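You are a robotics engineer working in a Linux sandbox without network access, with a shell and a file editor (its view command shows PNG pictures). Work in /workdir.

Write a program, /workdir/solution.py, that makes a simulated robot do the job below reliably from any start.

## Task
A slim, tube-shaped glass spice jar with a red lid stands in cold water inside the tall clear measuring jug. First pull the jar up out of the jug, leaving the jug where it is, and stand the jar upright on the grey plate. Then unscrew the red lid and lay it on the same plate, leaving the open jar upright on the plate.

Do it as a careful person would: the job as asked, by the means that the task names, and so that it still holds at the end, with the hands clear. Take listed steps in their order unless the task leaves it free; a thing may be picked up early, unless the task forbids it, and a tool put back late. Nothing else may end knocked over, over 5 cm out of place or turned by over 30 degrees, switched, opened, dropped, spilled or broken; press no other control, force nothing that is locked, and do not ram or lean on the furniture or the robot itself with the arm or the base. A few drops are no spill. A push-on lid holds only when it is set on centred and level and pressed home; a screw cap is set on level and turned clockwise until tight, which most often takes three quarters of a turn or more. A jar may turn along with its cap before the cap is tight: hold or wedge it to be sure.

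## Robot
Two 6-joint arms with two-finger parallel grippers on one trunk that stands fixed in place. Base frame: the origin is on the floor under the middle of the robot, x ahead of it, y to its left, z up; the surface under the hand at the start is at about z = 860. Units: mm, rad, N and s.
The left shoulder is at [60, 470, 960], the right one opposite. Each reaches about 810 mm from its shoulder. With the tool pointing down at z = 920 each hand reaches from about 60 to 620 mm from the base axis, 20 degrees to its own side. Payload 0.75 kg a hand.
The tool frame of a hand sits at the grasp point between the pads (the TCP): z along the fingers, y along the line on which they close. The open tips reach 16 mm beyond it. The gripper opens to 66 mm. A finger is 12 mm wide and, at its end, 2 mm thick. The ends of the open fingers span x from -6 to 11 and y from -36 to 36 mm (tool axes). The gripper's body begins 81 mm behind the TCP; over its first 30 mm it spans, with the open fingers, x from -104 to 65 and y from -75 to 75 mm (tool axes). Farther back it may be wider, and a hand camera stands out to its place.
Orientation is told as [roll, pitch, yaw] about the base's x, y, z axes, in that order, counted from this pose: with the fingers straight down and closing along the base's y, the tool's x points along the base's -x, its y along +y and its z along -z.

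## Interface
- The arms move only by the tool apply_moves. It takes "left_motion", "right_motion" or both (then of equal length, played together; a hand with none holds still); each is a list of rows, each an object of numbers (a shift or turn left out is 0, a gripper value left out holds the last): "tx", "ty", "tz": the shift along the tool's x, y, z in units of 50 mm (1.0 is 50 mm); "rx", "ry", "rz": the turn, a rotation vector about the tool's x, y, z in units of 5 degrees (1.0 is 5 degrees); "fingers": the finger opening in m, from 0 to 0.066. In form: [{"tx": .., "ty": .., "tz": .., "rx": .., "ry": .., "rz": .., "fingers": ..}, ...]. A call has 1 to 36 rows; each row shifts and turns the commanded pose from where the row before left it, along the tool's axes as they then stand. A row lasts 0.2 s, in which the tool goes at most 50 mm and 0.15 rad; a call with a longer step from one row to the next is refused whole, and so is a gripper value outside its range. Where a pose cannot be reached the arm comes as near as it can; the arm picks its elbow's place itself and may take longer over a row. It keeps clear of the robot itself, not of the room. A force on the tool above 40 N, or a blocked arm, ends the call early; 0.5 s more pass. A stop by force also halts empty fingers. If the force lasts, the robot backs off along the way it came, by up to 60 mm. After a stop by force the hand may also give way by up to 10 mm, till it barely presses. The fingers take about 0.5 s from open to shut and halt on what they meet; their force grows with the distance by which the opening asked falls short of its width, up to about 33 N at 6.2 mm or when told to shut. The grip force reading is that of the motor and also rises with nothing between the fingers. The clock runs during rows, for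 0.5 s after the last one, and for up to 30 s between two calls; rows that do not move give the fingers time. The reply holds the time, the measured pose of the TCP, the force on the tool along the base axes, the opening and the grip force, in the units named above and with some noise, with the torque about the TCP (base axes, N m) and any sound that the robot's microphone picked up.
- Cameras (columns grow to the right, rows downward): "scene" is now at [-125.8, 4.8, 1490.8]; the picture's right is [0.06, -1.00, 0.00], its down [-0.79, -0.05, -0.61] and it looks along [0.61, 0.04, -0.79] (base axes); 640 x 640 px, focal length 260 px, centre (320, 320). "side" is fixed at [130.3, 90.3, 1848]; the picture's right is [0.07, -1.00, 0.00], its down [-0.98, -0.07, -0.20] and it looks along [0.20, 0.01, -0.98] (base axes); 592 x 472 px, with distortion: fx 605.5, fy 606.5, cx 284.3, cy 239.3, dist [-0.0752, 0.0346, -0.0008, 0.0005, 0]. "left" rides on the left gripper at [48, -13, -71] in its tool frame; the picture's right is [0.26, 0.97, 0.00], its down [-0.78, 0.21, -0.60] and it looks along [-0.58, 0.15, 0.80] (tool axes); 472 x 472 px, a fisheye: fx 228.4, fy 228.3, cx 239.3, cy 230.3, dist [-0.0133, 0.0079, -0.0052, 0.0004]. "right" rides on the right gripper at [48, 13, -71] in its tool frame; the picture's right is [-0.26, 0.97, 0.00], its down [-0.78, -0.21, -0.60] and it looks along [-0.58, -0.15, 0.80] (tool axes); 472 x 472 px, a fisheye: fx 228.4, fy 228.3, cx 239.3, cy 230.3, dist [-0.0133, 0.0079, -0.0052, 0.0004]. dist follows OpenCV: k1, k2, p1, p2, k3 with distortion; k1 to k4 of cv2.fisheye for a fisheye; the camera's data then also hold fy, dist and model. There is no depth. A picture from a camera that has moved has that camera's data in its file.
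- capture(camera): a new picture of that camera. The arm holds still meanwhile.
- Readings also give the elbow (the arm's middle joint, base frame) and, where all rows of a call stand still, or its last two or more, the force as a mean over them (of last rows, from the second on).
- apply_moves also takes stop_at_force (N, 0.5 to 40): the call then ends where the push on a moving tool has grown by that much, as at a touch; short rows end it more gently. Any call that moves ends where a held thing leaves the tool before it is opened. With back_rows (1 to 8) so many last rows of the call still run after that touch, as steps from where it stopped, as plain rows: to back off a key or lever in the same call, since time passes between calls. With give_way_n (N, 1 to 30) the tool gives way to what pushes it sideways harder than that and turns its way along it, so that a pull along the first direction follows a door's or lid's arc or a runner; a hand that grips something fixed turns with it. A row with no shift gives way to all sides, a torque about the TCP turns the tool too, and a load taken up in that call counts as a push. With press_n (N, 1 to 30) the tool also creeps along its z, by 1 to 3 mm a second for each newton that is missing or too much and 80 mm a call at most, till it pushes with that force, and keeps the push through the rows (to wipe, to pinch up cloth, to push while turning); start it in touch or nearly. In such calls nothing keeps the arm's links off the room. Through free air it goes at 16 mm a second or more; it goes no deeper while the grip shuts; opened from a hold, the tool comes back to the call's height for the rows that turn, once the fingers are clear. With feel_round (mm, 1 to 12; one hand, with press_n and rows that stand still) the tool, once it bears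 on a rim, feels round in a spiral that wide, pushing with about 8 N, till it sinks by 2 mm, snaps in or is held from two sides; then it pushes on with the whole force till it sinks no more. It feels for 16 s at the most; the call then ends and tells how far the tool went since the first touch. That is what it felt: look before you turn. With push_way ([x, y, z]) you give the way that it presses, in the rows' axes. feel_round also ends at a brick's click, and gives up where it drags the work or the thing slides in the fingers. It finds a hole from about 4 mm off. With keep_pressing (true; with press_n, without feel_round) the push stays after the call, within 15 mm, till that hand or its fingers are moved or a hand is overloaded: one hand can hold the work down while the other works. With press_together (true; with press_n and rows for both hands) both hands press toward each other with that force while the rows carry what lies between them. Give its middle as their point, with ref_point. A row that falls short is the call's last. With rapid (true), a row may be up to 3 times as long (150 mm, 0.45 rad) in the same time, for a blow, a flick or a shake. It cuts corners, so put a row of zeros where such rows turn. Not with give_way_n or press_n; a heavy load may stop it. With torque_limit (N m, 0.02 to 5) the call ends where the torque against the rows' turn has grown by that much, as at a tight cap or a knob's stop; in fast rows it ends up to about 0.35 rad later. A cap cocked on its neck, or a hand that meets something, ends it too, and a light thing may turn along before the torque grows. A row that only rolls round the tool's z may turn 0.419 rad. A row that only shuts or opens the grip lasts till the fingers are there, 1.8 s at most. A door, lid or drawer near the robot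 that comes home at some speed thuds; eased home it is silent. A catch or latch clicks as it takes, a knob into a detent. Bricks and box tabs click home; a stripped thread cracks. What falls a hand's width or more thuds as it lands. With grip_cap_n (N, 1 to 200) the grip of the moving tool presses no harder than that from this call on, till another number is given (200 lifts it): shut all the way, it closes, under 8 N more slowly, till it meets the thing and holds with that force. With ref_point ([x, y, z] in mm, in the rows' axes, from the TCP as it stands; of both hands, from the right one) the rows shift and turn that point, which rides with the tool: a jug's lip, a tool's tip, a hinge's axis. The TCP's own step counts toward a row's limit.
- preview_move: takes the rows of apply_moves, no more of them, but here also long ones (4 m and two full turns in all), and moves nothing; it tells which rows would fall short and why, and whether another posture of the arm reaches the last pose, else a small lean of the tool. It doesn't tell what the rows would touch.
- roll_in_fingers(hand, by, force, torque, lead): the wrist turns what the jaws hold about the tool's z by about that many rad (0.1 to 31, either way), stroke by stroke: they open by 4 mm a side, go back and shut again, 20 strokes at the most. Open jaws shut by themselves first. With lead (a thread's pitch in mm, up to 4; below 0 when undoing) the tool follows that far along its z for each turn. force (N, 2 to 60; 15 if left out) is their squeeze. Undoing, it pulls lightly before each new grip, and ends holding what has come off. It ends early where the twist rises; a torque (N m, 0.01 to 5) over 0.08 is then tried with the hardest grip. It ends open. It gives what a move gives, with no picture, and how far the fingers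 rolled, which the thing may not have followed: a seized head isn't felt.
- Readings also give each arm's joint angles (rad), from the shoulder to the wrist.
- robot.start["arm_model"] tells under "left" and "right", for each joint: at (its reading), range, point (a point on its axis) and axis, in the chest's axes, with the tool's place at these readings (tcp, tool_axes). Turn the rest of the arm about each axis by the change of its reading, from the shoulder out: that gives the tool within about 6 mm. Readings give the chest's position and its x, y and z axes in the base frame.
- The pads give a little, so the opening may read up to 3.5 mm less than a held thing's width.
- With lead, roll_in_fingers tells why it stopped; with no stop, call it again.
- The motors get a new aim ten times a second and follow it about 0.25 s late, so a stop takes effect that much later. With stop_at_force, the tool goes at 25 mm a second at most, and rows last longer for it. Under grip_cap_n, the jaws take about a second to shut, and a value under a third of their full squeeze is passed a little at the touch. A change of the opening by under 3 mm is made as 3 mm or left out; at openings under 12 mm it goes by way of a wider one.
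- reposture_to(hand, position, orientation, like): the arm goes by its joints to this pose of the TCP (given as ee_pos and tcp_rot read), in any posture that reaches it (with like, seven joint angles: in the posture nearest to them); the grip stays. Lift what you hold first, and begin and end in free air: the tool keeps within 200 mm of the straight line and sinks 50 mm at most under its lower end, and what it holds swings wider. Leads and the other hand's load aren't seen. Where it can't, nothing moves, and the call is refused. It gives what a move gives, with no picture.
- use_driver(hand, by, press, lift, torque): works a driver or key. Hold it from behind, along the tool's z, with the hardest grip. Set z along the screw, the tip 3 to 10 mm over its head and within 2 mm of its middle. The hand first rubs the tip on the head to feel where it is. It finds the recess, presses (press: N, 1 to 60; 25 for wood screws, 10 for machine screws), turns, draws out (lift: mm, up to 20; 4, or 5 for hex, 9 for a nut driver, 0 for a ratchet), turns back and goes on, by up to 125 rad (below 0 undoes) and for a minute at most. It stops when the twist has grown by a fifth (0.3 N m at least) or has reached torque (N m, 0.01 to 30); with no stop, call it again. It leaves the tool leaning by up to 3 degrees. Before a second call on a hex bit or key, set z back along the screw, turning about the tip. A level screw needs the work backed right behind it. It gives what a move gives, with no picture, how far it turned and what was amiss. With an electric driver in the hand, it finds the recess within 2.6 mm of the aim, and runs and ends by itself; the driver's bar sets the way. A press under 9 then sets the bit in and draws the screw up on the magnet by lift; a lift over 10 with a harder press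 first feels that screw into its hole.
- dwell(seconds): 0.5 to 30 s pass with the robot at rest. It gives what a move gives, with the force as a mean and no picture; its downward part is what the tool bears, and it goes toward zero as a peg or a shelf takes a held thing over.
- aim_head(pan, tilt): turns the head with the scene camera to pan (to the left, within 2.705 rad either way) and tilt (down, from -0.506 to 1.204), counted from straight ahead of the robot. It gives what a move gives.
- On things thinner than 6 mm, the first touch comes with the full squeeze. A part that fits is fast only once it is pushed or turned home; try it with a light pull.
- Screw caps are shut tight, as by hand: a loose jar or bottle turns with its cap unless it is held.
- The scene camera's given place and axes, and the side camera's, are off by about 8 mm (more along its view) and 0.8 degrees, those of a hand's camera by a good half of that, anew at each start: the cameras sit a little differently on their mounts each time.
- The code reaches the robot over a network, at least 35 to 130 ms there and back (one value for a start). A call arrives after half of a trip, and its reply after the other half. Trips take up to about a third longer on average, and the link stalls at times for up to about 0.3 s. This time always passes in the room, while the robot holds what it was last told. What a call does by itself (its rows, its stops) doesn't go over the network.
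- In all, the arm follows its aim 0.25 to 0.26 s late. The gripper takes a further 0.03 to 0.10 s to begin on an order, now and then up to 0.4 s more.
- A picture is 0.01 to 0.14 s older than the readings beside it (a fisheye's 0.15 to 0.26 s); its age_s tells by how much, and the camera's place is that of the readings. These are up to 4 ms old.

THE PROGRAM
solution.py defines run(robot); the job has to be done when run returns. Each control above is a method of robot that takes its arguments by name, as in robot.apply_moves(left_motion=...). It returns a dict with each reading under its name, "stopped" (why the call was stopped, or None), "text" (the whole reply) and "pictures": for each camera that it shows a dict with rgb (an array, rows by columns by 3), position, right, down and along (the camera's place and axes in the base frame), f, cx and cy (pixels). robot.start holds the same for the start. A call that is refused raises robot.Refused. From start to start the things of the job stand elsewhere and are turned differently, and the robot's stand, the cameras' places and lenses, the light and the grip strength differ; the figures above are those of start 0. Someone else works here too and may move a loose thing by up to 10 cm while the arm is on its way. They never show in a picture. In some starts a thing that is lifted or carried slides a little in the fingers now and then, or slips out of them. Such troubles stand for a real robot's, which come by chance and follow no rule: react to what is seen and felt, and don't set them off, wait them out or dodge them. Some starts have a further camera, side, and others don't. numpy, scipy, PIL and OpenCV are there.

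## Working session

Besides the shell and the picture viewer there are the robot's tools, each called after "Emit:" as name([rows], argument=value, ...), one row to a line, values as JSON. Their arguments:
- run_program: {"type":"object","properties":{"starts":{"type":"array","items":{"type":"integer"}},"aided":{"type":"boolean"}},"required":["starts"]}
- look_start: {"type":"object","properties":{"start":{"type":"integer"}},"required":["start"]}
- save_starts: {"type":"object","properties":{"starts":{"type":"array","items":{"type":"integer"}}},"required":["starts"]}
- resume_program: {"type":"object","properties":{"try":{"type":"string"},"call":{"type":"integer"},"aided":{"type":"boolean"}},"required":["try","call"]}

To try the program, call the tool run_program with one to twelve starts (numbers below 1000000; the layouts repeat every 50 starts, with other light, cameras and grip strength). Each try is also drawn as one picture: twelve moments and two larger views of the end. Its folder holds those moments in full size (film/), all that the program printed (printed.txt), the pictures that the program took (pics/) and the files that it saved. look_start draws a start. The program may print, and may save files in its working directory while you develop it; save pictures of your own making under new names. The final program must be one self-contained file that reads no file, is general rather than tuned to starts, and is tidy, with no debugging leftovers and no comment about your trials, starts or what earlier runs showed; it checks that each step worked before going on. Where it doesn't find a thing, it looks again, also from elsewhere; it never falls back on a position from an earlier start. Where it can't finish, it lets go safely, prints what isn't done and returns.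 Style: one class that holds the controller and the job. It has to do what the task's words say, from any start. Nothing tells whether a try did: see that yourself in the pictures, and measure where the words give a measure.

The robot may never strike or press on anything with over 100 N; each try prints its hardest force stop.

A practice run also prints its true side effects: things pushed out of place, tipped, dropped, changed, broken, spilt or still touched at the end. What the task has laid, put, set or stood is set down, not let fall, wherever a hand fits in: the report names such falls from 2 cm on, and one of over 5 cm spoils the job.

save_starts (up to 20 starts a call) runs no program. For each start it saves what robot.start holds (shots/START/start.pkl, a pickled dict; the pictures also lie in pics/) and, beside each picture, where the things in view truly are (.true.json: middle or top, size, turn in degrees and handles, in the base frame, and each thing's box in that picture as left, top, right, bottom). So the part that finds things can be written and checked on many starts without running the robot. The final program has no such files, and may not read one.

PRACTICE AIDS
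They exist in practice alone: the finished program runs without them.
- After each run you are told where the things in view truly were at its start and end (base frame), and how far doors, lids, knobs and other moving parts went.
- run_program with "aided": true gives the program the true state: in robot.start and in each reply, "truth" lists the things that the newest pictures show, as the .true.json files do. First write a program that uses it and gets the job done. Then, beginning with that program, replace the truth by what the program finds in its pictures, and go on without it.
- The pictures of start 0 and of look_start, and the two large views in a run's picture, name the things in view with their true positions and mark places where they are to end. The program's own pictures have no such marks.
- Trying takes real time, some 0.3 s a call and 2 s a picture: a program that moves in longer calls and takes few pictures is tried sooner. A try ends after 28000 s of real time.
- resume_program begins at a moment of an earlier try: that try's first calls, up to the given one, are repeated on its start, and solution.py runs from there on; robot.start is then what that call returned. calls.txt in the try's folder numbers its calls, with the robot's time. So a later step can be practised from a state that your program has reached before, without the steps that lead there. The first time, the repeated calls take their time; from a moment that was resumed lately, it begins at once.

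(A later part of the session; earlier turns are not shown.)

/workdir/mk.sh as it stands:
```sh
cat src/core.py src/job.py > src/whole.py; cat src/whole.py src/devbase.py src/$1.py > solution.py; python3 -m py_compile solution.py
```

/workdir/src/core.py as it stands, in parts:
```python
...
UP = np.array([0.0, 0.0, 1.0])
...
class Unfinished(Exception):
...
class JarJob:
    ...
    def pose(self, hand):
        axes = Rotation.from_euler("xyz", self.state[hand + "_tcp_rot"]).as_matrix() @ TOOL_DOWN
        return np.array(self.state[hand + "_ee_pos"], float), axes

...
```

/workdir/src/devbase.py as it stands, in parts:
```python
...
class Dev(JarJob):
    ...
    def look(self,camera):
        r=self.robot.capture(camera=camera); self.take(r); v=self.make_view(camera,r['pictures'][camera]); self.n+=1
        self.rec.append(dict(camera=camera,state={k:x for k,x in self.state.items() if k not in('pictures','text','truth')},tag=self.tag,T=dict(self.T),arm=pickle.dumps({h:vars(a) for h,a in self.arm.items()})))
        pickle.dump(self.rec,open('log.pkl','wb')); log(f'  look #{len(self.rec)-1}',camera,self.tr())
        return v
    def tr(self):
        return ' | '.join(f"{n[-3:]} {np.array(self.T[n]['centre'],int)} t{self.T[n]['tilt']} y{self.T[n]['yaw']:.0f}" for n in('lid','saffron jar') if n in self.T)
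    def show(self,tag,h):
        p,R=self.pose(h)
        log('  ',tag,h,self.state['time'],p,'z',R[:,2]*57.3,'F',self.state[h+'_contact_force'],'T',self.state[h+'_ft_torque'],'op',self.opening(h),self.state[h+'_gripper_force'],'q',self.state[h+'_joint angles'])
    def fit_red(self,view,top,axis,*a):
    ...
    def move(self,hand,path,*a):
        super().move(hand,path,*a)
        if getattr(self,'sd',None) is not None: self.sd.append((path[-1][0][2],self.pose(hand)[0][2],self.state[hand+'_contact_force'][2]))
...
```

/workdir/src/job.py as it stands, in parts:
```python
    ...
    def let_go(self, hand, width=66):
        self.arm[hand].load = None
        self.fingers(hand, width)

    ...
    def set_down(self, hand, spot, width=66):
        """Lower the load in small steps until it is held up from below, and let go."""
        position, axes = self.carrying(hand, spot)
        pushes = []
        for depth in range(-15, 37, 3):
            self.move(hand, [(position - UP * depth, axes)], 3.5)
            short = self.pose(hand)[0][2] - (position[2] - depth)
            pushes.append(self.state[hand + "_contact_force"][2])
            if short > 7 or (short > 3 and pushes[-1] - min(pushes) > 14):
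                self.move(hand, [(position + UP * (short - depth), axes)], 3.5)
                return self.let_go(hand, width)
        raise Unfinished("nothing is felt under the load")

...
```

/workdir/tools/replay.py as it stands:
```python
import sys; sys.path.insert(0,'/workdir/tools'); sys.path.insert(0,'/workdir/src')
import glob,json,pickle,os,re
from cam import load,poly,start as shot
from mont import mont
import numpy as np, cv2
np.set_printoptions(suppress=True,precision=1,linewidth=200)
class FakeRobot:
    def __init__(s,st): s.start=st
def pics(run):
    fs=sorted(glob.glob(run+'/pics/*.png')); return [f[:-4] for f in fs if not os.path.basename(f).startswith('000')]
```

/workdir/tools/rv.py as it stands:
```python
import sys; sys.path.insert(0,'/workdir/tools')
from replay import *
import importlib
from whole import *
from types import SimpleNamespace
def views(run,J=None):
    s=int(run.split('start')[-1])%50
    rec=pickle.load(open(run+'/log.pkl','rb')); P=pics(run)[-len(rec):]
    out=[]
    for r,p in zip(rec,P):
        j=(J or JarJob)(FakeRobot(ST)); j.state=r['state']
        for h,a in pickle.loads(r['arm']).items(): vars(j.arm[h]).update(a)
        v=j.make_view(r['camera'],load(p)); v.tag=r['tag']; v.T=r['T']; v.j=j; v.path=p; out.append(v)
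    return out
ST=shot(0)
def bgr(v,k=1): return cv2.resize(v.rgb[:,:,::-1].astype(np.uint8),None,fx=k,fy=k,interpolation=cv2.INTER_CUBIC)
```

View /workdir/runs/015_start2/film.png

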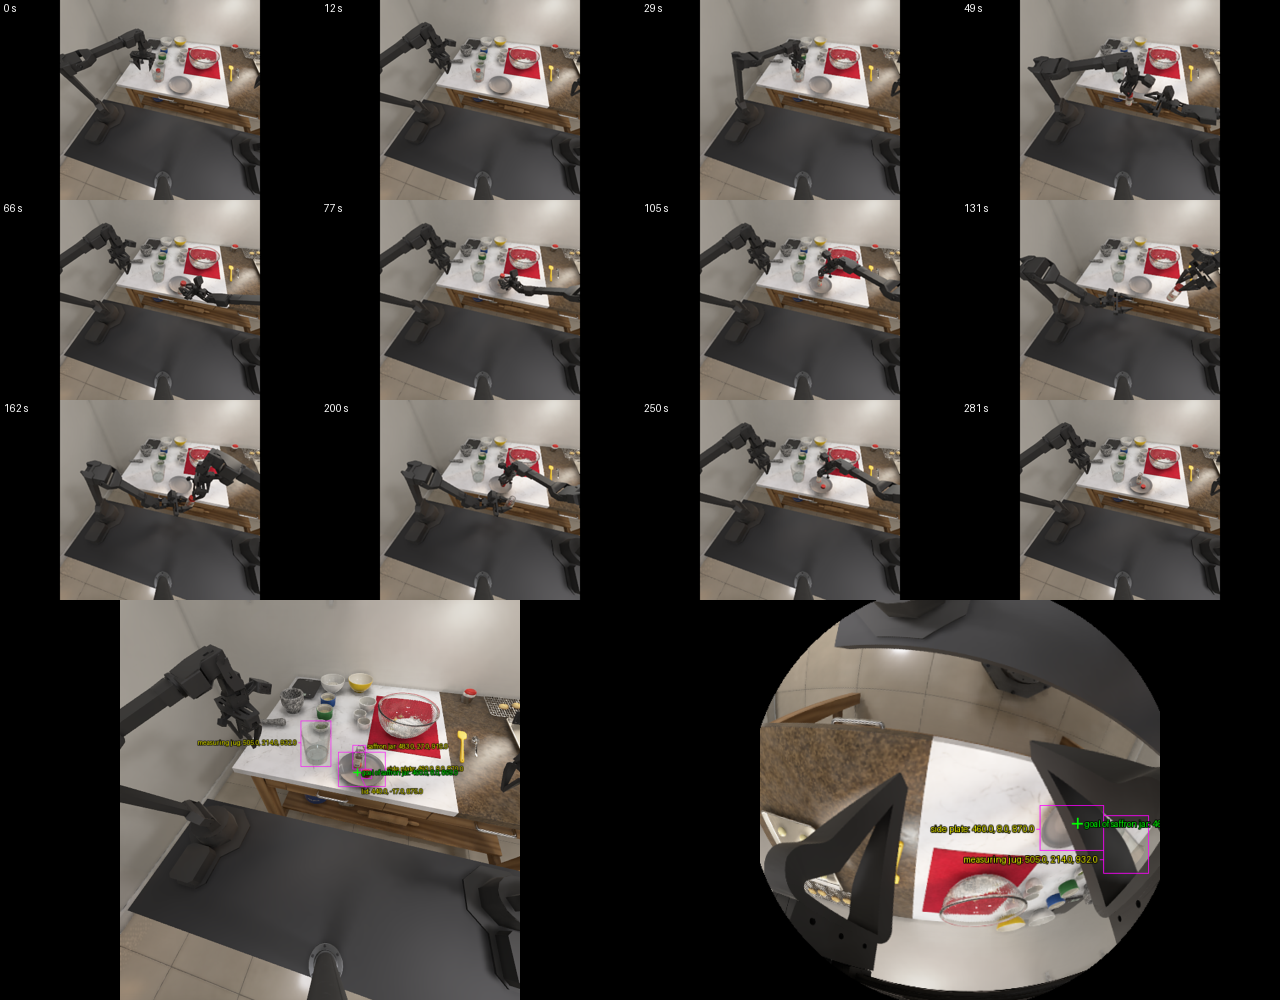

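```bash
cd /workdir; python3 - <<'E'
j=open('src/job.py').read()
def rep(s,a,b):
    assert s.count(a)==1,(s.count(a),a); return s.replace(a,b)
a=j.index("        pushes = []"); b=j.index('        raise Unfinished("nothing is felt')
j=j[:a]+'''        heights = [np.inf, np.inf]
        for asked in np.arange(15, -37, -2.5):
            self.move(hand, [(position + UP * asked, axes)], 3.5)
            heights.append(self.pose(hand)[0][2] - position[2])
            if heights[-1] - asked > (4 if heights[-3] - heights[-1] < 1.2 else 13):
                self.move(hand, [(position + UP * (heights[-1] - 1), axes)], 3.5)
                return self.let_go(hand, width)
'''+j[b:]
open('src/job.py','w').write(j)
d=open('src/devbase.py').read()
d=rep(d,"""'q',self.state[h+'_joint angles'])""","""self.tr())""")
open('src/devbase.py','w').write(d)
E
sh mk.sh full
```

```text
(no output)
```

Emit:
run_program(starts=[101,153,206,258,310,361,412,463,515,566], aided=true)

```text
start 101: the program ran to its end; ended at 214 s after 123 calls; force stops 4, the hardest at 40 N; side effects: none; picture: runs/016_start101/film.png
truly, at the start (base frame, mm): saffron jar middle [440.0, 190.0, 914.0], turned -90.0 degrees; side plate middle [394.0, -65.0, 870.0], turned 68.0 degrees; lid middle [440.0, 190.0, 958.0], turned -90.0 degrees; measuring jug middle [455.0, 190.0, 932.0], turned 0.0 degrees; dish of chopped pistachios middle [650.0, 250.0, 875.0], turned -90.0 degrees; pestle middle [630.0, 490.0, 879.0], turned -82.0 degrees; utensil drawer middle [513.0, 110.0, 742.0], slid to 0.0 (shut 0.0, open 340.0)
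truly, at the end (base frame, mm): saffron jar middle [448.0, 186.0, 914.0], turned -91.0 degrees; side plate middle [394.0, -65.0, 870.0], turned 68.0 degrees; lid middle [448.0, 186.0, 958.0], turned -91.0 degrees; measuring jug middle [455.0, 190.0, 932.0], turned 0.0 degrees
truly, parts that move: utensil drawer slides from 0 (shut) to 340 (open) mm: 0 at the start, 0 to 0 on the way, 0 at the end
Trouble in stand_jar: stopped in row 4 (right hand): the force on the tool passed its limit at 40 N (the readings are from after the stop) (hand on the other arm); the commanded pose is now the measured one
Trouble in stand_jar: stopped in row 5 (right hand): the force on the tool passed its limit at 40 N (the readings are from after the stop) (hand on the other arm); the commanded pose is now the measured one
Trouble in stand_jar: stopped in row 5 (right hand): the force on the tool passed its limit at 40 N (the readings are from after the stop) (hand on the other arm); the commanded pose is now the measured one
Trouble in stand_jar: stopped in row 5 (right hand): the force on the tool passed its limit at 40 N (the readings are from after the stop) (hand on the other arm); the commanded pose is now the measured one
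Not done: pull the jar out and stand it on the plate; unscrew the lid; lay the lid on the plate; leave the open jar upright on the plate.
Trouble in put_down: the left arm is held up

start 153: the program ran to its end; ended at 253 s after 151 calls; force stops 0; side effects: none; picture: runs/016_start153/film.png
truly, at the start (base frame, mm): saffron jar middle [440.0, 66.0, 914.0], turned -90.0 degrees; side plate middle [437.0, -189.0, 870.0], turned 113.0 degrees; lid middle [440.0, 66.0, 958.0], turned -90.0 degrees; measuring jug middle [455.0, 66.0, 932.0], turned 0.0 degrees; utensil drawer middle [513.0, 60.0, 742.0], slid to 0.0 (shut 0.0, open 340.0); dish of chopped pistachios middle [650.0, 200.0, 875.0], turned -90.0 degrees
truly, at the end (base frame, mm): saffron jar middle [460.0, -167.0, 916.0], turned 175.0 degrees; side plate middle [437.0, -189.0, 870.0], turned 113.0 degrees; lid middle [414.0, -208.0, 875.0], turned 7.0 degrees; measuring jug middle [454.0, 66.0, 932.0], turned 0.0 degrees; pestle middle [630.0, 366.0, 879.0], turned -82.0 degrees
truly, parts that move: utensil drawer slides from 0 (shut) to 340 (open) mm: 0 at the start, 0 to 0 on the way, 0 at the end; linen drawer slides from 0 (shut) to 340 (open) mm: 0 at the start, 0 to 0 on the way, 0 at the end
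Done: the open jar and its lid are on the plate.

start 206: the program ran to its end; ended at 271 s after 157 calls; force stops 0; side effects: none; picture: runs/016_start206/film.png
truly, at the start (base frame, mm): saffron jar middle [490.0, 117.0, 914.0], turned -90.0 degrees; side plate middle [449.0, -134.0, 870.0], turned 14.0 degrees; lid middle [490.0, 117.0, 958.0], turned -90.0 degrees; measuring jug middle [505.0, 117.0, 932.0], turned 0.0 degrees; dish of chopped pistachios middle [700.0, 250.0, 875.0], turned -90.0 degrees; utensil drawer middle [563.0, 110.0, 742.0], slid to 0.0 (shut 0.0, open 340.0); pestle middle [680.0, 417.0, 879.0], turned -82.0 degrees
truly, at the end (base frame, mm): saffron jar middle [471.0, -115.0, 916.0], turned 172.0 degrees; side plate middle [449.0, -134.0, 870.0], turned 14.0 degrees; lid middle [427.0, -156.0, 875.0], turned 1.0 degrees; measuring jug middle [505.0, 117.0, 932.0], turned 0.0 degrees
truly, parts that move: utensil drawer slides from 0 (shut) to 340 (open) mm: 0 at the start, 0 to 0 on the way, 0 at the end
Done: the open jar and its lid are on the plate.

start 258: the program ran to its end; ended at 270 s after 162 calls; force stops 0; side effects: none; picture: runs/016_start258/film.png
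truly, at the start (base frame, mm): saffron jar middle [440.0, 59.0, 914.0], turned -90.0 degrees; side plate middle [387.0, -175.0, 870.0], turned -114.0 degrees; lid middle [440.0, 59.0, 958.0], turned -90.0 degrees; measuring jug middle [455.0, 59.0, 932.0], turned 0.0 degrees; utensil drawer middle [513.0, 60.0, 742.0], slid to 0.0 (shut 0.0, open 340.0)
truly, at the end (base frame, mm): saffron jar middle [405.0, -160.0, 916.0], turned 174.0 degrees; side plate middle [387.0, -175.0, 870.0], turned -114.0 degrees; lid middle [363.0, -199.0, 875.0], turned -2.0 degrees; measuring jug middle [452.0, 72.0, 932.0], turned -9.0 degrees; pestle middle [630.0, 359.0, 879.0], turned -82.0 degrees
truly, parts that move: utensil drawer slides from 0 (shut) to 340 (open) mm: 0 at the start, 0 to 0 on the way, 0 at the end
Done: the open jar and its lid are on the plate.

start 310: the program ran to its end; ended at 267 s after 158 calls; force stops 0; side effects: none; picture: runs/016_start310/film.png
truly, at the start (base frame, mm): saffron jar middle [440.0, 191.0, 914.0], turned -90.0 degrees; side plate middle [407.0, -157.0, 870.0], turned 47.0 degrees; lid middle [440.0, 191.0, 958.0], turned -90.0 degrees; measuring jug middle [455.0, 191.0, 932.0], turned 0.0 degrees; dish of chopped pistachios middle [650.0, 250.0, 875.0], turned -90.0 degrees; utensil drawer middle [513.0, 110.0, 742.0], slid to 0.0 (shut 0.0, open 340.0); pestle middle [630.0, 491.0, 879.0], turned -82.0 degrees
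truly, at the end (base frame, mm): saffron jar middle [424.0, -140.0, 916.0], turned 176.0 degrees; side plate middle [407.0, -157.0, 870.0], turned 47.0 degrees; measuring jug middle [455.0, 191.0, 932.0], turned 0.0 degrees; lid middle [383.0, -179.0, 875.0], turned 0.0 degrees
truly, parts that move: utensil drawer slides from 0 (shut) to 340 (open) mm: 0 at the start, 0 to 0 on the way, 0 at the end; linen drawer slides from 0 (shut) to 340 (open) mm: 0 at the start, 0 to 0 on the way, 0 at the end
Done: the open jar and its lid are on the plate.

start 361: the program ran to its end; ended at 254 s after 152 calls; force stops 0; side effects: none; picture: runs/016_start361/film.png
truly, at the start (base frame, mm): saffron jar middle [440.0, 62.0, 914.0], turned -90.0 degrees; side plate middle [398.0, -212.0, 870.0], turned 110.0 degrees; lid middle [440.0, 62.0, 958.0], turned -90.0 degrees; measuring jug middle [455.0, 62.0, 932.0], turned 0.0 degrees; dish of chopped pistachios middle [650.0, 200.0, 875.0], turned -90.0 degrees; utensil drawer middle [513.0, 60.0, 742.0], slid to 0.0 (shut 0.0, open 340.0); pestle middle [630.0, 362.0, 879.0], turned -82.0 degrees
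truly, at the end (base frame, mm): saffron jar middle [421.0, -196.0, 916.0], turned -179.0 degrees; side plate middle [398.0, -212.0, 870.0], turned 110.0 degrees; lid middle [373.0, -231.0, 875.0], turned 6.0 degrees; measuring jug middle [455.0, 62.0, 932.0], turned 0.0 degrees; pestle middle [630.0, 362.0, 879.0], turned -82.0 degrees
truly, parts that move: utensil drawer slides from 0 (shut) to 340 (open) mm: 0 at the start, 0 to 0 on the way, 0 at the end; linen drawer slides from 0 (shut) to 340 (open) mm: 0 at the start, 0 to 0 on the way, 0 at the end
Done: the open jar and its lid are on the plate.

start 412: the program ran to its end; ended at 340 s after 199 calls; force stops 0; side effects: none; picture: runs/016_start412/film.png
truly, at the start (base frame, mm): saffron jar middle [432.0, 100.0, 914.0], turned -90.0 degrees; side plate middle [476.0, -135.0, 870.0], turned 145.0 degrees; lid middle [432.0, 100.0, 958.0], turned -90.0 degrees; measuring jug middle [447.0, 100.0, 932.0], turned 0.0 degrees; pestle middle [622.0, 400.0, 879.0], turned -82.0 degrees; utensil drawer middle [563.0, 60.0, 742.0], slid to 0.0 (shut 0.0, open 340.0); dish of chopped pistachios middle [700.0, 200.0, 875.0], turned -90.0 degrees
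truly, at the end (base frame, mm): saffron jar middle [495.0, -120.0, 916.0], turned 172.0 degrees; side plate middle [476.0, -135.0, 870.0], turned 145.0 degrees; lid middle [452.0, -156.0, 875.0], turned 0.0 degrees; measuring jug middle [447.0, 100.0, 932.0], turned 0.0 degrees; pestle middle [622.0, 400.0, 879.0], turned -82.0 degrees
truly, parts that move: utensil drawer slides from 0 (shut) to 340 (open) mm: 0 at the start, 0 to 0 on the way, 0 at the end
Trouble in unscrew: stopped in row 11 (right hand): the held thing left the tool; the commanded pose is now the measured one
Done: the open jar and its lid are on the plate.

start 463: the program ran to its end; ended at 257 s after 154 calls; force stops 0; side effects: none; picture: runs/016_start463/film.png
truly, at the start (base frame, mm): saffron jar middle [461.0, 150.0, 914.0], turned -90.0 degrees; side plate middle [457.0, -247.0, 870.0], turned 143.0 degrees; lid middle [461.0, 150.0, 958.0], turned -90.0 degrees; measuring jug middle [476.0, 150.0, 932.0], turned 0.0 degrees
truly, at the end (base frame, mm): saffron jar middle [482.0, -231.0, 916.0], turned 159.0 degrees; side plate middle [457.0, -247.0, 870.0], turned 143.0 degrees; lid middle [429.0, -260.0, 875.0], turned -13.0 degrees; measuring jug middle [476.0, 150.0, 932.0], turned 0.0 degrees
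truly, parts that move: utensil drawer slides from 0 (shut) to 340 (open) mm: 0 at the start, 0 to 0 on the way, 0 at the end; linen drawer slides from 0 (shut) to 340 (open) mm: 0 at the start, 0 to 0 on the way, 0 at the end
Done: the open jar and its lid are on the plate.

start 515: the program ran to its end; ended at 279 s after 163 calls; force stops 0; side effects: none; picture: runs/016_start515/film.png
truly, at the start (base frame, mm): saffron jar middle [438.0, 100.0, 914.0], turned -90.0 degrees; side plate middle [461.0, -244.0, 870.0], turned -3.0 degrees; lid middle [438.0, 100.0, 958.0], turned -90.0 degrees; measuring jug middle [453.0, 100.0, 932.0], turned 0.0 degrees
truly, at the end (base frame, mm): saffron jar middle [476.0, -226.0, 916.0], turned 161.0 degrees; side plate middle [460.0, -243.0, 870.0], turned -3.0 degrees; lid middle [432.0, -261.0, 875.0], turned -8.0 degrees; measuring jug middle [455.0, 103.0, 932.0], turned 1.0 degrees; pestle middle [628.0, 400.0, 879.0], turned -82.0 degrees
truly, parts that move: utensil drawer slides from 0 (shut) to 340 (open) mm: 0 at the start, 0 to 0 on the way, 0 at the end; linen drawer slides from 0 (shut) to 340 (open) mm: 0 at the start, 0 to 0 on the way, 0 at the end
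Done: the open jar and its lid are on the plate.

start 566: the program ran to its end; ended at 259 s after 165 calls; force stops 1, the hardest at 40 N; side effects: measuring jug tipped; saffron jar tipped; spilled 243 ml or g; measuring jug was pushed out of place; measuring jug is still touched; measuring jug was dropped, not set down; picture: runs/016_start566/film.png
truly, at the start (base frame, mm): saffron jar middle [390.0, 134.0, 914.0], turned -90.0 degrees; side plate middle [373.0, -119.0, 870.0], turned 8.0 degrees; lid middle [390.0, 134.0, 958.0], turned -90.0 degrees; measuring jug middle [405.0, 134.0, 932.0], turned 0.0 degrees; dish of chopped pistachios middle [600.0, 300.0, 875.0], turned -90.0 degrees; pestle middle [580.0, 434.0, 879.0], turned -82.0 degrees; utensil drawer middle [463.0, 160.0, 742.0], slid to 0.0 (shut 0.0, open 340.0); pinch bowl middle [663.0, 89.0, 881.0], turned -90.0 degrees; ramekin of semolina middle [720.0, 310.0, 883.0], turned -90.0 degrees
truly, at the end (base frame, mm): saffron jar middle [91.0, 78.0, 857.0], turned -95.0 degrees; side plate middle [373.0, -119.0, 870.0], turned 8.0 degrees; utensil drawer middle [463.0, 160.0, 742.0], slid to 0.0 (shut 0.0, open 340.0); measuring jug middle [149.0, 64.0, 895.0], turned -89.0 degrees; pinch bowl middle [663.0, 89.0, 881.0], turned -90.0 degrees; dish of chopped pistachios middle [600.0, 300.0, 875.0], turned -90.0 degrees; fluted ramekin middle [737.0, 120.0, 879.0], turned -90.0 degrees; lid middle [46.0, 83.0, 856.0], turned -95.0 degrees; mixing bowl middle [700.0, -100.0, 919.0], turned -90.0 degrees; pestle middle [580.0, 434.0, 879.0], turned -82.0 degrees; ramekin of semolina middle [720.0, 310.0, 883.0], turned -90.0 degrees; place mat middle [760.0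, -116.0, 861.0], its own corners [[520.0, 51.0, 862.0], [520.0, -282.0, 862.0], [1000.0, -282.0, 862.0], [1000.0, 51.0, 862.0]], 100% lying open; small bowl middle [831.0, 95.0, 888.0], turned -90.0 degrees
truly, parts that move: utensil drawer slides from 0 (shut) to 340 (open) mm: 0 at the start, 0 to 0 on the way, 0 at the end
Trouble in stand_jar: stopped in row 14 (left hand): the held thing left the tool; the commanded pose is now the measured one
Trouble in stand_jar: the left hand has no grip
Trouble in stand_jar: stopped in row 5 (left hand): the force on the tool passed its limit at 40 N (the readings are from after the stop) (hand on the other arm); the commanded pose is now the measured one
Trouble in stand_jar: the right hand does not see the jar
Not done: pull the jar out and stand it on the plate; unscrew the lid; lay the lid on the plate; leave the open jar upright on the plate.
Trouble in put_down: nothing is felt under the load
Trouble in put_down: nothing is felt under the load
A hand may still hold something: it found no safe place to let go.
```

```bash
cd /workdir; cut -c1-250 runs/016_start566/log.txt | head -70
```

```text
cal left True [ 49.8 -15.8 -81.6]
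cal right True [ 48.3  13.4 -72. ]
== MARK stand_jar call 6 t 11.1
  look #0 scene lid [390 134 958] t0 y-90 | jar [390 134 914] t0 y-90
     plate scene [ 362.2 -116.4  862.3] [0.86, 0.0, 0.0, 0.0] true [373.0, -119.0, 870.0]
  look #1 scene lid [390 134 958] t0 y-90 | jar [390 134 914] t0 y-90
     red scene [380.4 135.1 968.4] [0. 0.] -> [379.8 135.9 968.2] [0. 0.] 0.80
     red scene [ 525.6 -129.2  965.5] [0. 0.] -> [ 529.2 -131.1  965.6] [0. 0.] 0.25
     red scene [597.   28.1 963.5] [0. 0.] -> [577.2  28.  963.4] [-0.  0.] 0.50
   settle l [ 365.1  151.4 1077. ] [ 0.1 -0.1  7.4] lead [-0.1  0.1 -7.4]
  look #2 left lid [390 134 958] t0 y-90 | jar [390 134 914] t0 y-90
     red left [382.9 133.3 967. ] [0. 0.] -> [382.8 133.3 966.9] [0. 0.] 0.92
     red left [521.   63.7 957.9] [0. 0.] -> [520.2  64.3 957.9] [-0. -0.] 0.18
   settle l [ 385.3  130.7 1035.4] [2.1 0.6 0.9] lead [-2.3 -0.5 -8.3]
  look #3 left lid [390 134 958] t0 y-90 | jar [390 134 914] t0 y-90
     red left [384.6 134.5 967.3] [0. 0.] -> [385.9 134.5 966.1] [0. 0.] 0.88
   settle l [388.4 131.9 992.6] [ 0.5  0.3 -2.7] lead [-2.8 -0.8 -5.6]
  look #4 left lid [390 134 958] t0 y-90 | jar [390 134 914] t0 y-90
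     red left [388.4 135.3 967.2] [0. 0.] -> [387.8 135.6 966.4] [0. 0.] 0.87
   settle l [390.3 133.  986.9] [-1.3 -0.5  1.4] lead [-1.5 -0.3 -7. ]
  look #5 left lid [390 134 958] t0 y-90 | jar [390 134 914] t0 y-90
     red left [388.5 135.2 967. ] [0. 0.] -> [388.  135.8 966.4] [-0.  0.] 0.88
   settle l [390.5 133.2 970.8] [ 1.3 -0.4 -0.1] lead [-2.8  0.2 -6.9]
  look #6 left lid [390 134 958] t0 y-90 | jar [390 134 914] t0 y-90
     red left [388.7 135.4 967. ] [0. 0.] -> [388.6 136.4 967. ] [0. 0.] 0.85
   grip left 29.1 [391.7 133.  970.4] z [  5.1  -5.5 -56.8] F [3.5, -1.2, 6.2] T [-0.27, -0.12, -0.02] op 37.8 32.8 lid [390 134 958] t0 y-90 | jar [390 134 914] t0 y-90
   STOP 22 stopped in row 14 (left hand): the held thing left the tool; the commanded pose is now the measured one
   KEY heard thud
UNFINISHED stand_jar Unfinished('stopped in row 14 (left hand): the held thing left the tool; the commanded pose is now the measured one') play < play < settle < settle < lift < pick_up < stand_jar < f
== MARK stand_jar_again call 28 t 41.5
  look #7 scene lid [380 103 957] t23 y-89 | jar [384 120 916] t23 y-89
     plate scene [ 362.4 -116.4  862.1] [0.87, 0.0, 0.0, 0.21] true [373.0, -119.0, 870.0]
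  look #8 scene lid [380 103 957] t23 y-89 | jar [384 120 916] t23 y-89
     red scene [369.7 105.  966.3] [0. 0.] -> [368.8 105.7 966.1] [0. 0.] 0.98
     red scene [553.5 -63.7 971.7] [0. 0.] -> [553.5 -63.7 971.7] [0. 0.] 0.00
   settle l [ 355.  122. 1092.] [-0.4  0.9  8.2] [ 0.5 -0.8 -0.8] lead [-0.1 -0.1 -7.4]
  look #9 left lid [380 103 957] t23 y-89 | jar [384 120 916] t23 y-89
     red left [372.2 103.9 967. ] [0. 0.] -> [372.3 104.2 966.4] [-0.  0.] 0.85
     red left [561.2   6.6 958.4] [0. 0.] -> [561.2   4.1 958.4] [-0. -0.] 0.22
   settle l [ 374.6  101.5 1034.9] [ 1.5 -1.1  1.6] lead [-1.6  1.  -9. ]
  look #10 left lid [380 103 957] t23 y-89 | jar [384 120 916] t23 y-89
     red left [374.9 104.8 967.2] [0. 0.] -> [376.1 104.9 963.1] [-0. -0.] 0.77
   settle l [378.5 102.2 989.5] [ 0.  -0.3 -1.1] lead [-1.6  1.3 -7.9]
  look #11 left lid [380 104 957] t23 y-89 | jar [384 120 916] t23 y-89
     red left [377.9 106.1 963.6] [0. 0.] -> [378.7 106.4 963.8] [-0. -0.] 0.73
   settle l [381.1 103.7 984.2] [-0.5 -0.9  0.3] lead [-1.2  2.2 -8.2]
   MOVED measuring jug [405.0, 134.0, 932.0] [406.0, 136.0, 932.0] 0.0
  look #12 left lid [383 105 957] t23 y-87 | jar [386 122 916] t23 y-87
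     red left [381.2 107.2 964.9] [0. 0.] -> [382.5 107.9 962.7] [-0. -0.] 0.75
   MOVED measuring jug [406.0, 136.0, 932.0] [411.0, 139.0, 932.0] 2.0
   settle l [384.9 105.3 967.2] [ 1.6 -0.4  7.4] [1.9 0.3 3.8] [ 1.1  0.9 -2.6] [ 0.   1.1 -2.7] lead [ -5.8   0.2 -14.1]
  look #13 left lid [385 108 957] t23 y-88 | jar [389 125 916] t23 y-88
     red left [384.8 110.1 963.3] [0. 0.] -> [385.5 111.6 963.2] [-0. -0.] 0.56
   grip left 75.4 [383.8 106.4 964.3] z [  4.6  -4.8 -56.9] F [2.2, 0.6, 11.3] T [0.07, -0.19, 0.15] op 46.0 32.7 lid [383 109 958] t21 y-90 | jar [386 124 916] t21 y-90
UNFINISHED stand_jar Unfinished('the left hand has no grip') grip < grip < pick_up < stand_jar < f
   MOVED measuring jug [411.0, 138.0, 932.0] [412.0, 137.0, 933.0] 0.0
== MARK stand_jar_again call 54 t 86.0
  look #14 scene lid [385 108 958] t20 y-86 | jar [386 123 916] t20 y-86
     plate scene [ 361.8 -116.4  862.5] [0.86, 0.0, 0.0, 0.23] true [373.0, -119.0, 870.0]
  look #15 scene lid [385 108 958] t20 y-86 | jar [386 123 916] t20 y-86
     red scene [374.8 108.5 966.9] [0. 0.] -> [375.1 109.3 966.7] [0. 0.] 1.00
     red scene [509.  -71.  966.2] [0. 0.] -> [521.2 -63.6 966.2] [ 0. -0.] 0.25
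   settle l [ 361.   125.4 1107.1] [-4.8  0.5 -6.2] lead [-1.  -0.2 -7.9]
  look #16 left lid [385 108 958] t20 y-86 | jar [386 123 916] t20 y-86
     red left [377.5 107.8 967. ] [0. 0.] -> [377.1 107.7 966.3] [-0. -0.] 0.88
     red left [537.9  34.7 959.4] [0. 0.] -> [526.5  34.6 959.4] [ 0. -0.] 0.23
   settle l [ 379.4  105.  1034.8] [-0.6 -0.2 -1.6] lead [-0.4  0.  -6.3]
  look #17 left lid [385 108 958] t20 y-86 | jar [386 123 916] t20 y-86
     red left [380.2 109.2 967.1] [0. 0.] -> [381.5 109.3 964.2] [-0. -0.] 0.78
   settle l [383.9 106.6 990.7] [ 1.3 -0.9  1.4] lead [-1.7  0.9 -7.7]
```

View /workdir/runs/016_start566/film.png

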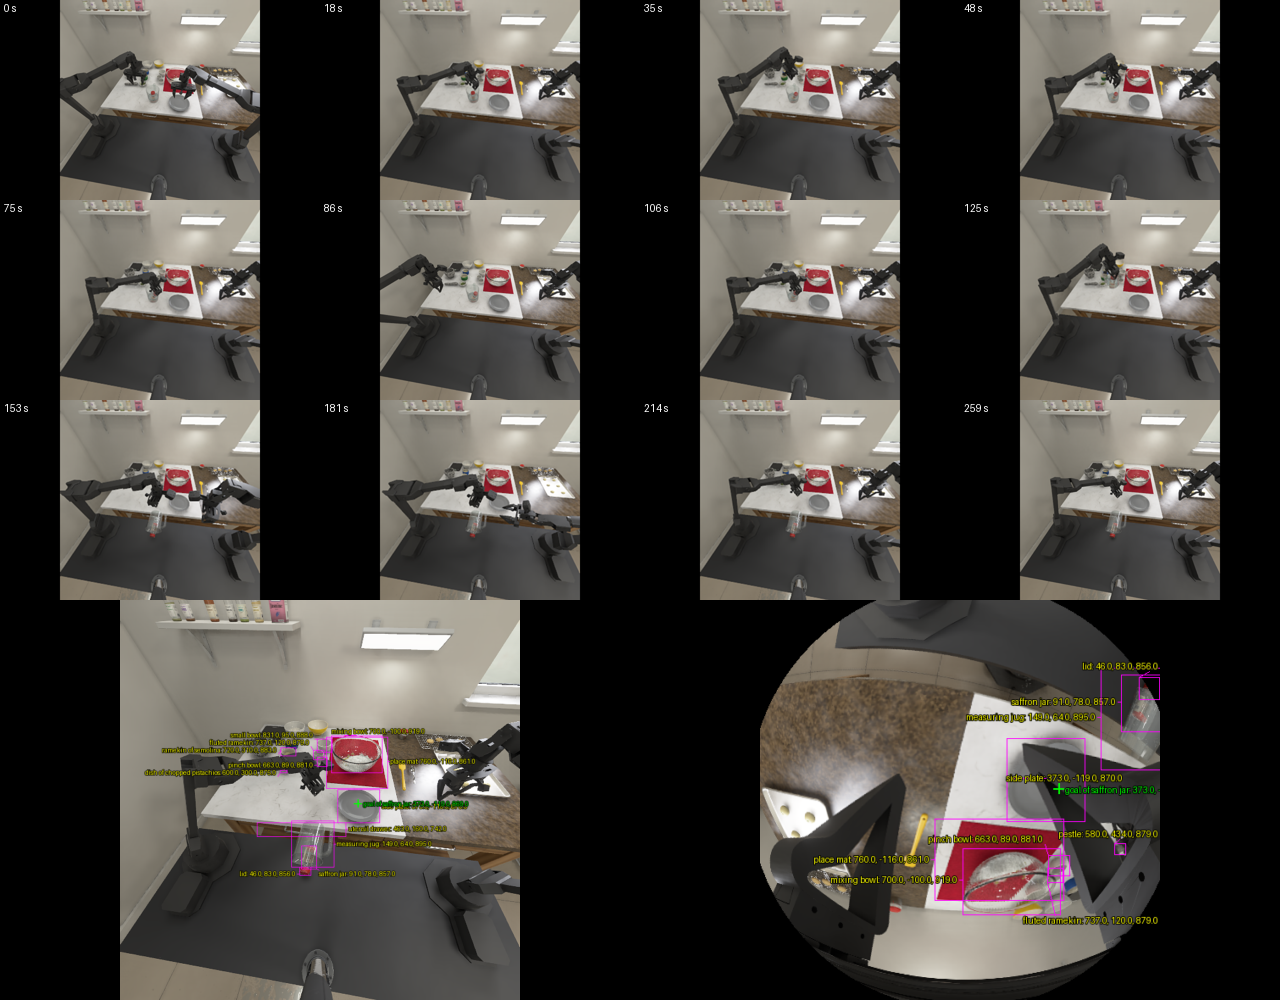

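```bash
cd /workdir; sed -n 70,100p runs/016_start566/log.txt | cut -c1-220| grep -v "  red"; echo ======; grep -n -B3 -A12 "STOP" runs/016_start412/log.txt | cut -c1-220; echo =====; grep -n -B7 -A3 MOVED runs/016_start258/log.txt | cut -c1-220
```

```text
   settle l [383.9 106.6 990.7] [ 1.3 -0.9  1.4] lead [-1.7  0.9 -7.7]
  look #18 left lid [385 108 958] t20 y-86 | jar [386 123 916] t20 y-86
   settle l [386.9 107.2 984. ] [-0.3 -0.7  0.4] lead [-1.4  1.6 -8.1]
  look #19 left lid [390 108 958] t21 y-84 | jar [389 124 916] t21 y-84
   MOVED measuring jug [413.0, 138.0, 932.0] [416.0, 139.0, 932.0] 2.0
   MOVED measuring jug [416.0, 139.0, 932.0] [418.0, 141.0, 932.0] 2.0
   settle l [392.7 106.9 966.4] [ 0.6 -1.6  6.9] [ 0.3  1.  -2.9] [-0.1  1.3 -4.5] [ 0.5 -0.2  2.2] lead [-2.8  1.1 -9.8]
  look #20 left lid [393 110 958] t21 y-76 | jar [392 126 916] t21 y-76
   MOVED measuring jug [418.0, 141.0, 932.0] [429.0, 130.0, 932.0] -13.0
   grip left 118.0 [392.7 108.3 968.3] z [  4.9  -5.1 -56.9] F [-0.3, 2.6, 8.1] T [0.19, 0.04, 0.06] op 42.5 33.4 lid [391 111 958] t19 y-75 | jar [390 125 916] t19 y-75
   MOVED measuring jug [429.0, 130.0, 932.0] [419.0, 139.0, 1097.0] -12.0
   MOVED measuring jug [419.0, 139.0, 1097.0] [423.0, 138.0, 1106.0] -11.0
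   settle l [ 383.   118.8 1142.7] [-3.   1.5 -9.3] [ 1.2  0.7 -0.5] lead [-1.1 -1.1 -0. ]
  look #21 left lid [ 383  121 1133] t11 y-73 | jar [ 385  129 1089] t11 y-73
   MOVED measuring jug [423.0, 137.0, 1106.0] [319.0, 249.0, 1112.0] -11.0
   settle l [ 282.5  225.7 1144.9] [-1.7  0.5  4. ] lead [ 0.6 -1.6 -4. ]
  look #22 scene lid [ 282  229 1140] t13 y-72 | jar [ 280  239 1097] t13 y-72
     plate scene [ 362.6 -116.2  861.9] [0.89, 0.0, 0.0, 0.0] true [373.0, -119.0, 870.0]
   MOVED measuring jug [319.0, 249.0, 1112.0] [261.0, 153.0, 1104.0] -68.0
   MOVED measuring jug [260.0, 152.0, 1104.0] [232.0, 41.0, 1027.0] -70.0
   settle l [ 192.1   61.8 1068.9] [-0.5 -1.6 -1.2] lead [ 1.1  0.  -2.7]
  look #23 left lid [ 196   61 1059] t13 y-131 | jar [ 201   69 1016] t13 y-131
   settle r [ 175.2  -13.6 1047.2] [-2.2 -2.6 -6.3] [ 0.1 -0.2 -1.1] lead [2.  2.7 7.5]
  look #24 right lid [ 196   61 1058] t13 y-131 | jar [ 201   70 1014] t13 y-131
   MOVED measuring jug [231.0, 41.0, 1025.0] [156.0, 68.0, 897.0] -84.0
======
71-  look #19 right lid [ 478 -127  961] t0 y174 | jar [ 478 -127  916] t0 y174
72-     red right [ 481.4 -133.2  967.8] [0. 0.] -> [ 481.1 -133.9  967.3] [-0.  0.] 0.88
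73-   grip right 129.1 [ 483.7 -132.5  972.2] z [  4.3   3.6 -57. ] F [2.8, 3.5, 7.4] T [0.01, 0.23, 0.0] op 37.8 32.6 lid [ 479 -128  961] t1 y174 | jar [ 479 -128  916] t1 y174
74:   STOP 84 stopped in row 11 (right hand): the held thing left the tool; the commanded pose is now the measured one
75-UNFINISHED unscrew Unfinished('stopped in row 11 (right hand): the held thing left the tool; the commanded pose is now the measured one') play < play < settle < settle < lift < pick_up < hold_jar < unscrew < f
76-== MARK unscrew_again call 91 t 142.5
77-  look #20 scene lid [ 466 -129  961] t0 y172 | jar [ 466 -129  916] t0 y172
78-     red scene [ 468.8 -134.5  969.3] [0. 0.] -> [ 471.7 -136.6  969.1] [ 0. -0.] 1.00
79-   settle r [ 428.  -171.9 1092.2] [-1.  -0.5  7.3] lead [ 1.   0.5 -7.3]
80-  look #21 right lid [ 466 -129  961] t0 y172 | jar [ 466 -129  916] t0 y172
81-     red right [ 465.5 -146.2  970.4] [0. 0.] -> [ 465.4 -146.7  969.5] [-0.  0.] 0.82
82-     red right [ 584.5 -167.1  977.7] [0. 0.] -> [ 585.4 -167.5  977.3] [ 0. -0.] 0.30
83-   settle r [ 468.2 -144.5 1038. ] [-0.6  0.9  2.1] lead [ 1.6 -0.4 -9.4]
84-  look #22 right lid [ 466 -129  961] t0 y172 | jar [ 466 -129  916] t0 y172
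85-     red right [ 466.  -141.2  970.8] [0. 0.] -> [ 468.1 -139.2  966. ] [0. 0.] 0.90
86-   settle r [ 470.9 -136.9  992.4] [ 0.1 -0.9 -1.7] lead [ 1.5  0.4 -7.7]
=====
14-     red left [445.3  68.6 967.2] [0. 0.] -> [448.1  66.5 959.5] [-0. -0.] 0.95
15-   settle l [450.5  64.  986.2] [ 0.1 -1.6 -1.6] lead [-1.2  0.1 -5. ]
16-  look #4 left lid [440  59 958] t0 y-90 | jar [440  59 914] t0 y-90
17-     red left [446.3  61.9 960.2] [0. 0.] -> [445.6  62.4 960.7] [-0. -0.] 0.90
18-   settle l [448.1  59.9 981.4] [-0.6  0.3  2. ] [0.1 0.9 0.2] lead [-0.8 -1.2 -7.2]
19-  look #5 left lid [440  59 958] t0 y-90 | jar [440  59 914] t0 y-90
20-     red left [445.8  61.2 961.3] [0. 0.] -> [445.1  62.2 961.1] [-0. -0.] 0.82
21:   MOVED measuring jug [455.0, 59.0, 933.0] [455.0, 64.0, 935.0] -2.0
22:   MOVED measuring jug [455.0, 64.0, 935.0] [453.0, 67.0, 932.0] -6.0
23-   settle l [447.6  59.6 965.7] [-0.6 -3.2  4.8] [-0.6  0.7 -4.6] [1.  0.6 0.1] lead [-0.6  0.6 -7.5]
24-  look #6 left lid [438  68 958] t0 y-96 | jar [438  68 914] t0 y-96
25-     red left [445.9  69.8 958.5] [0. 0.] -> [443.3  70.8 961.9] [-0. -0.] 0.83
26:   MOVED measuring jug [453.0, 67.0, 932.0] [454.0, 68.0, 933.0] -4.0
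27:   MOVED measuring jug [454.0, 68.0, 933.0] [452.0, 72.0, 933.0] -9.0
28-   settle l [445.7  68.3 966.4] [-0.8 -1.6  2.1] [ 1.1  0.1 -3.6] [-0.3  0.9 -1. ] lead [-0.5  1.1 -5.1]
29-  look #7 left lid [437  74 959] t0 y-99 | jar [437  74 914] t0 y-99
30-     red left [444.4  76.  960.7] [0. 0.] -> [442.8  77.4 962.7] [-0. -0.] 0.90
```

```bash
cd /workdir; sed -n 20,42p runs/016_start101/log.txt | cut -c1-220; echo ====;  grep -n -B5 -A3 MOVED runs/016_start515/log.txt | cut -c1-220
```

```text
     red left [439.5 185.6 967.8] [0. 0.] -> [438.5 186.3 967.6] [-0.  0.] 0.87
   settle l [441.4 184.1 972.1] [ 1.3 -1.2  2.2] [ 0.8  0.9 -1.8] [-0.4 -0.3 -0.3] lead [-2.9  0.3 -4.6]
  look #6 left lid [440 190 958] t0 y-90 | jar [440 190 914] t0 y-90
     red left [439.2 186.  968.3] [0. 0.] -> [438.8 187.  968. ] [0. 0.] 0.90
   grip left 35.0 [440.8 184.  971.5] z [  5.7  -4.2 -56.9] F [-6.8, 6.6, 0.7] T [-0.28, -0.33, -0.03] op 37.4 33.1 lid [439 189 959] t1 y-90 | jar [439 190 914] t1 y-90
   settle l [ 434.   189.1 1139.4] [-1.7  2.  -2.5] lead [-1.2 -1.7 -2.1]
  look #7 left lid [ 432  195 1123] t10 y-89 | jar [ 439  192 1079] t10 y-89
     red left [ 430.8  192.8 1133.9] [-3.4  2.4] -> [ 429.5  192.7 1134.2] [-3.4  2.4] 0.79
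   settle l [ 199.5   56.6 1062.4] [ 0.2 -0.8 -2.8] lead [-1.4 -0.9  0.7]
  look #8 left lid [ 204   63 1045] t4 y-157 | jar [ 204   60 1000] t4 y-157
     red left [ 200.2   59.9 1056.5] [-0.2 -0.2] -> [ 200.2   59.2 1057.1] [-0.2 -0.2] 0.81
   settle r [ 179.6  -19.  1037. ] [-1.6 -3.4 -7.8] [-0.2  1.3  1.4] lead [1.7 2.  6.3]
  look #9 right lid [ 204   63 1044] t4 y-157 | jar [ 204   60 1000] t4 y-157
     red right [ 200.    59.9 1059.6] [ 3.4 -2.3] -> [ 200.9   62.9 1060.1] [4.5 1.1] 0.92
   settle r [ 188.1   21.2 1031.2] [-1.2 -0.3 -1.1] lead [2.9 2.4 7.5]
  look #10 right lid [ 204   63 1044] t4 y-157 | jar [ 204   60 1000] t4 y-157
     red right [ 200.3   62.2 1058.7] [4.8 1.6] -> [ 201.3   63.  1058.7] [5.2 1.4] 0.97
   STOP 36 stopped in row 4 (right hand): the force on the tool passed its limit at 40 N (the readings are from after the stop) (hand on the other arm); the commanded pose is now the measured one
UNFINISHED stand_jar Unfinished('stopped in row 4 (right hand): the force on the tool passed its limit at 40 N (the readings are from after the stop) (hand on the other arm); the commanded pose is now the measured one') 
== MARK stand_jar_again call 42 t 70.3
   settle l [ 174.3  156.7 1138.5] [3.  4.5 7.5] [ 1.1 -0.7 -1. ] lead [-5.6 -4.8 -5.8]
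  look #11 scene lid [ 179  163 1123] t5 y-122 | jar [ 182  160 1079] t5 y-122
     plate scene [391.4 -50.5 867.8] [0.78, 0.0, 0.0, 0.26] true [394.0, -65.0, 870.0]
====
15-  look #4 left lid [438 100 958] t0 y-90 | jar [438 100 914] t0 y-90
16-     red left [444.9  97.  958.3] [0. 0.] -> [443.4  96.9 958.7] [-0. -0.] 0.88
17-   settle l [446.   94.5 979.2] [-0.8  0.1 -0.2] lead [-0.   0.4 -6.7]
18-  look #5 left lid [438 100 958] t0 y-90 | jar [438 100 914] t0 y-90
19-     red left [444.1  96.6 959.4] [0. 0.] -> [442.6  97.2 960.7] [-0. -0.] 0.85
20:   MOVED measuring jug [453.0, 101.0, 933.0] [454.0, 104.0, 934.0] -1.0
21-   settle l [445.2  94.7 965.2] [-0.  -2.8  3.7] [-0.1 -1.  -0.9] lead [ 0.1  4.2 -9.5]
22-  look #6 left lid [440 105 960] t2 y-91 | jar [439 103 915] t2 y-91
23-     red left [443.6  99.  960.8] [0. 0.] -> [442.3 100.4 962. ] [-0. -0.] 0.98
24:   MOVED measuring jug [454.0, 104.0, 934.0] [454.0, 102.0, 933.0] 0.0
25-   grip left 32.1 [444.9  93.5 962. ] z [  5.1  -4.9 -56.9] F [1.1, -0.9, 4.9] T [0.0, -0.13, -0.09] op 38.4 32.1 lid [437 102 959] t1 y-91 | jar [438 102 914] t1 y-91
26:   MOVED measuring jug [454.0, 102.0, 933.0] [455.0, 103.0, 932.0] 1.0
27-   settle l [ 426.5  111.4 1134.5] [ 0.9  6.3 -4.5] lead [-0.9 -2.1 -5. ]
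28-  look #7 left lid [ 420  126 1124] t14 y-92 | jar [ 429  120 1081] t14 y-92
29-     red left [ 423.1  120.9 1128.6] [-9.8  9.1] -> [ 422.9  122.6 1128.4] [-9.8  9.1] 0.86
```

```bash
cd /workdir; cat > /tmp/t.py <<'E'
import sys; sys.path[:0]=['/workdir/tools','/workdir/src']
from rv import *
V=views('runs/016_start566'); W=views('runs/016_start258')
for k,x in V[2].T.items():
    if k in('measuring jug','lid','saffron jar'): print(x)
ims=[bgr(v,1)[20:400,46:426] for v in (V[2],V[3],V[6],V[9],V[10],V[13],W[3],W[5],W[6])]
cv2.imwrite('out/m.png',np.vstack([np.hstack(ims[i:i+3]) for i in (0,3,6)]))
E
python3 /tmp/t.py
```

```text
{'name': 'saffron jar', 'centre': [390.0, 134.0, 914.0], 'size': [43.0, 43.0, 100.0], 'yaw': -90.0, 'tilt': 0, 'foot_top_z': [864.0, 964.0]}
{'name': 'lid', 'centre': [390.0, 134.0, 958.0], 'size': [39.0, 39.0, 18.0], 'yaw': -90.0, 'tilt': 0, 'foot_top_z': [949.0, 967.0]}
{'name': 'measuring jug', 'centre': [405.0, 134.0, 932.0], 'size': [173.0, 120.0, 145.0], 'yaw': 0.0, 'tilt': 0, 'foot_top_z': [860.0, 1005.0], 'handles': [[485.0, 134.0, 940.0]]}
```

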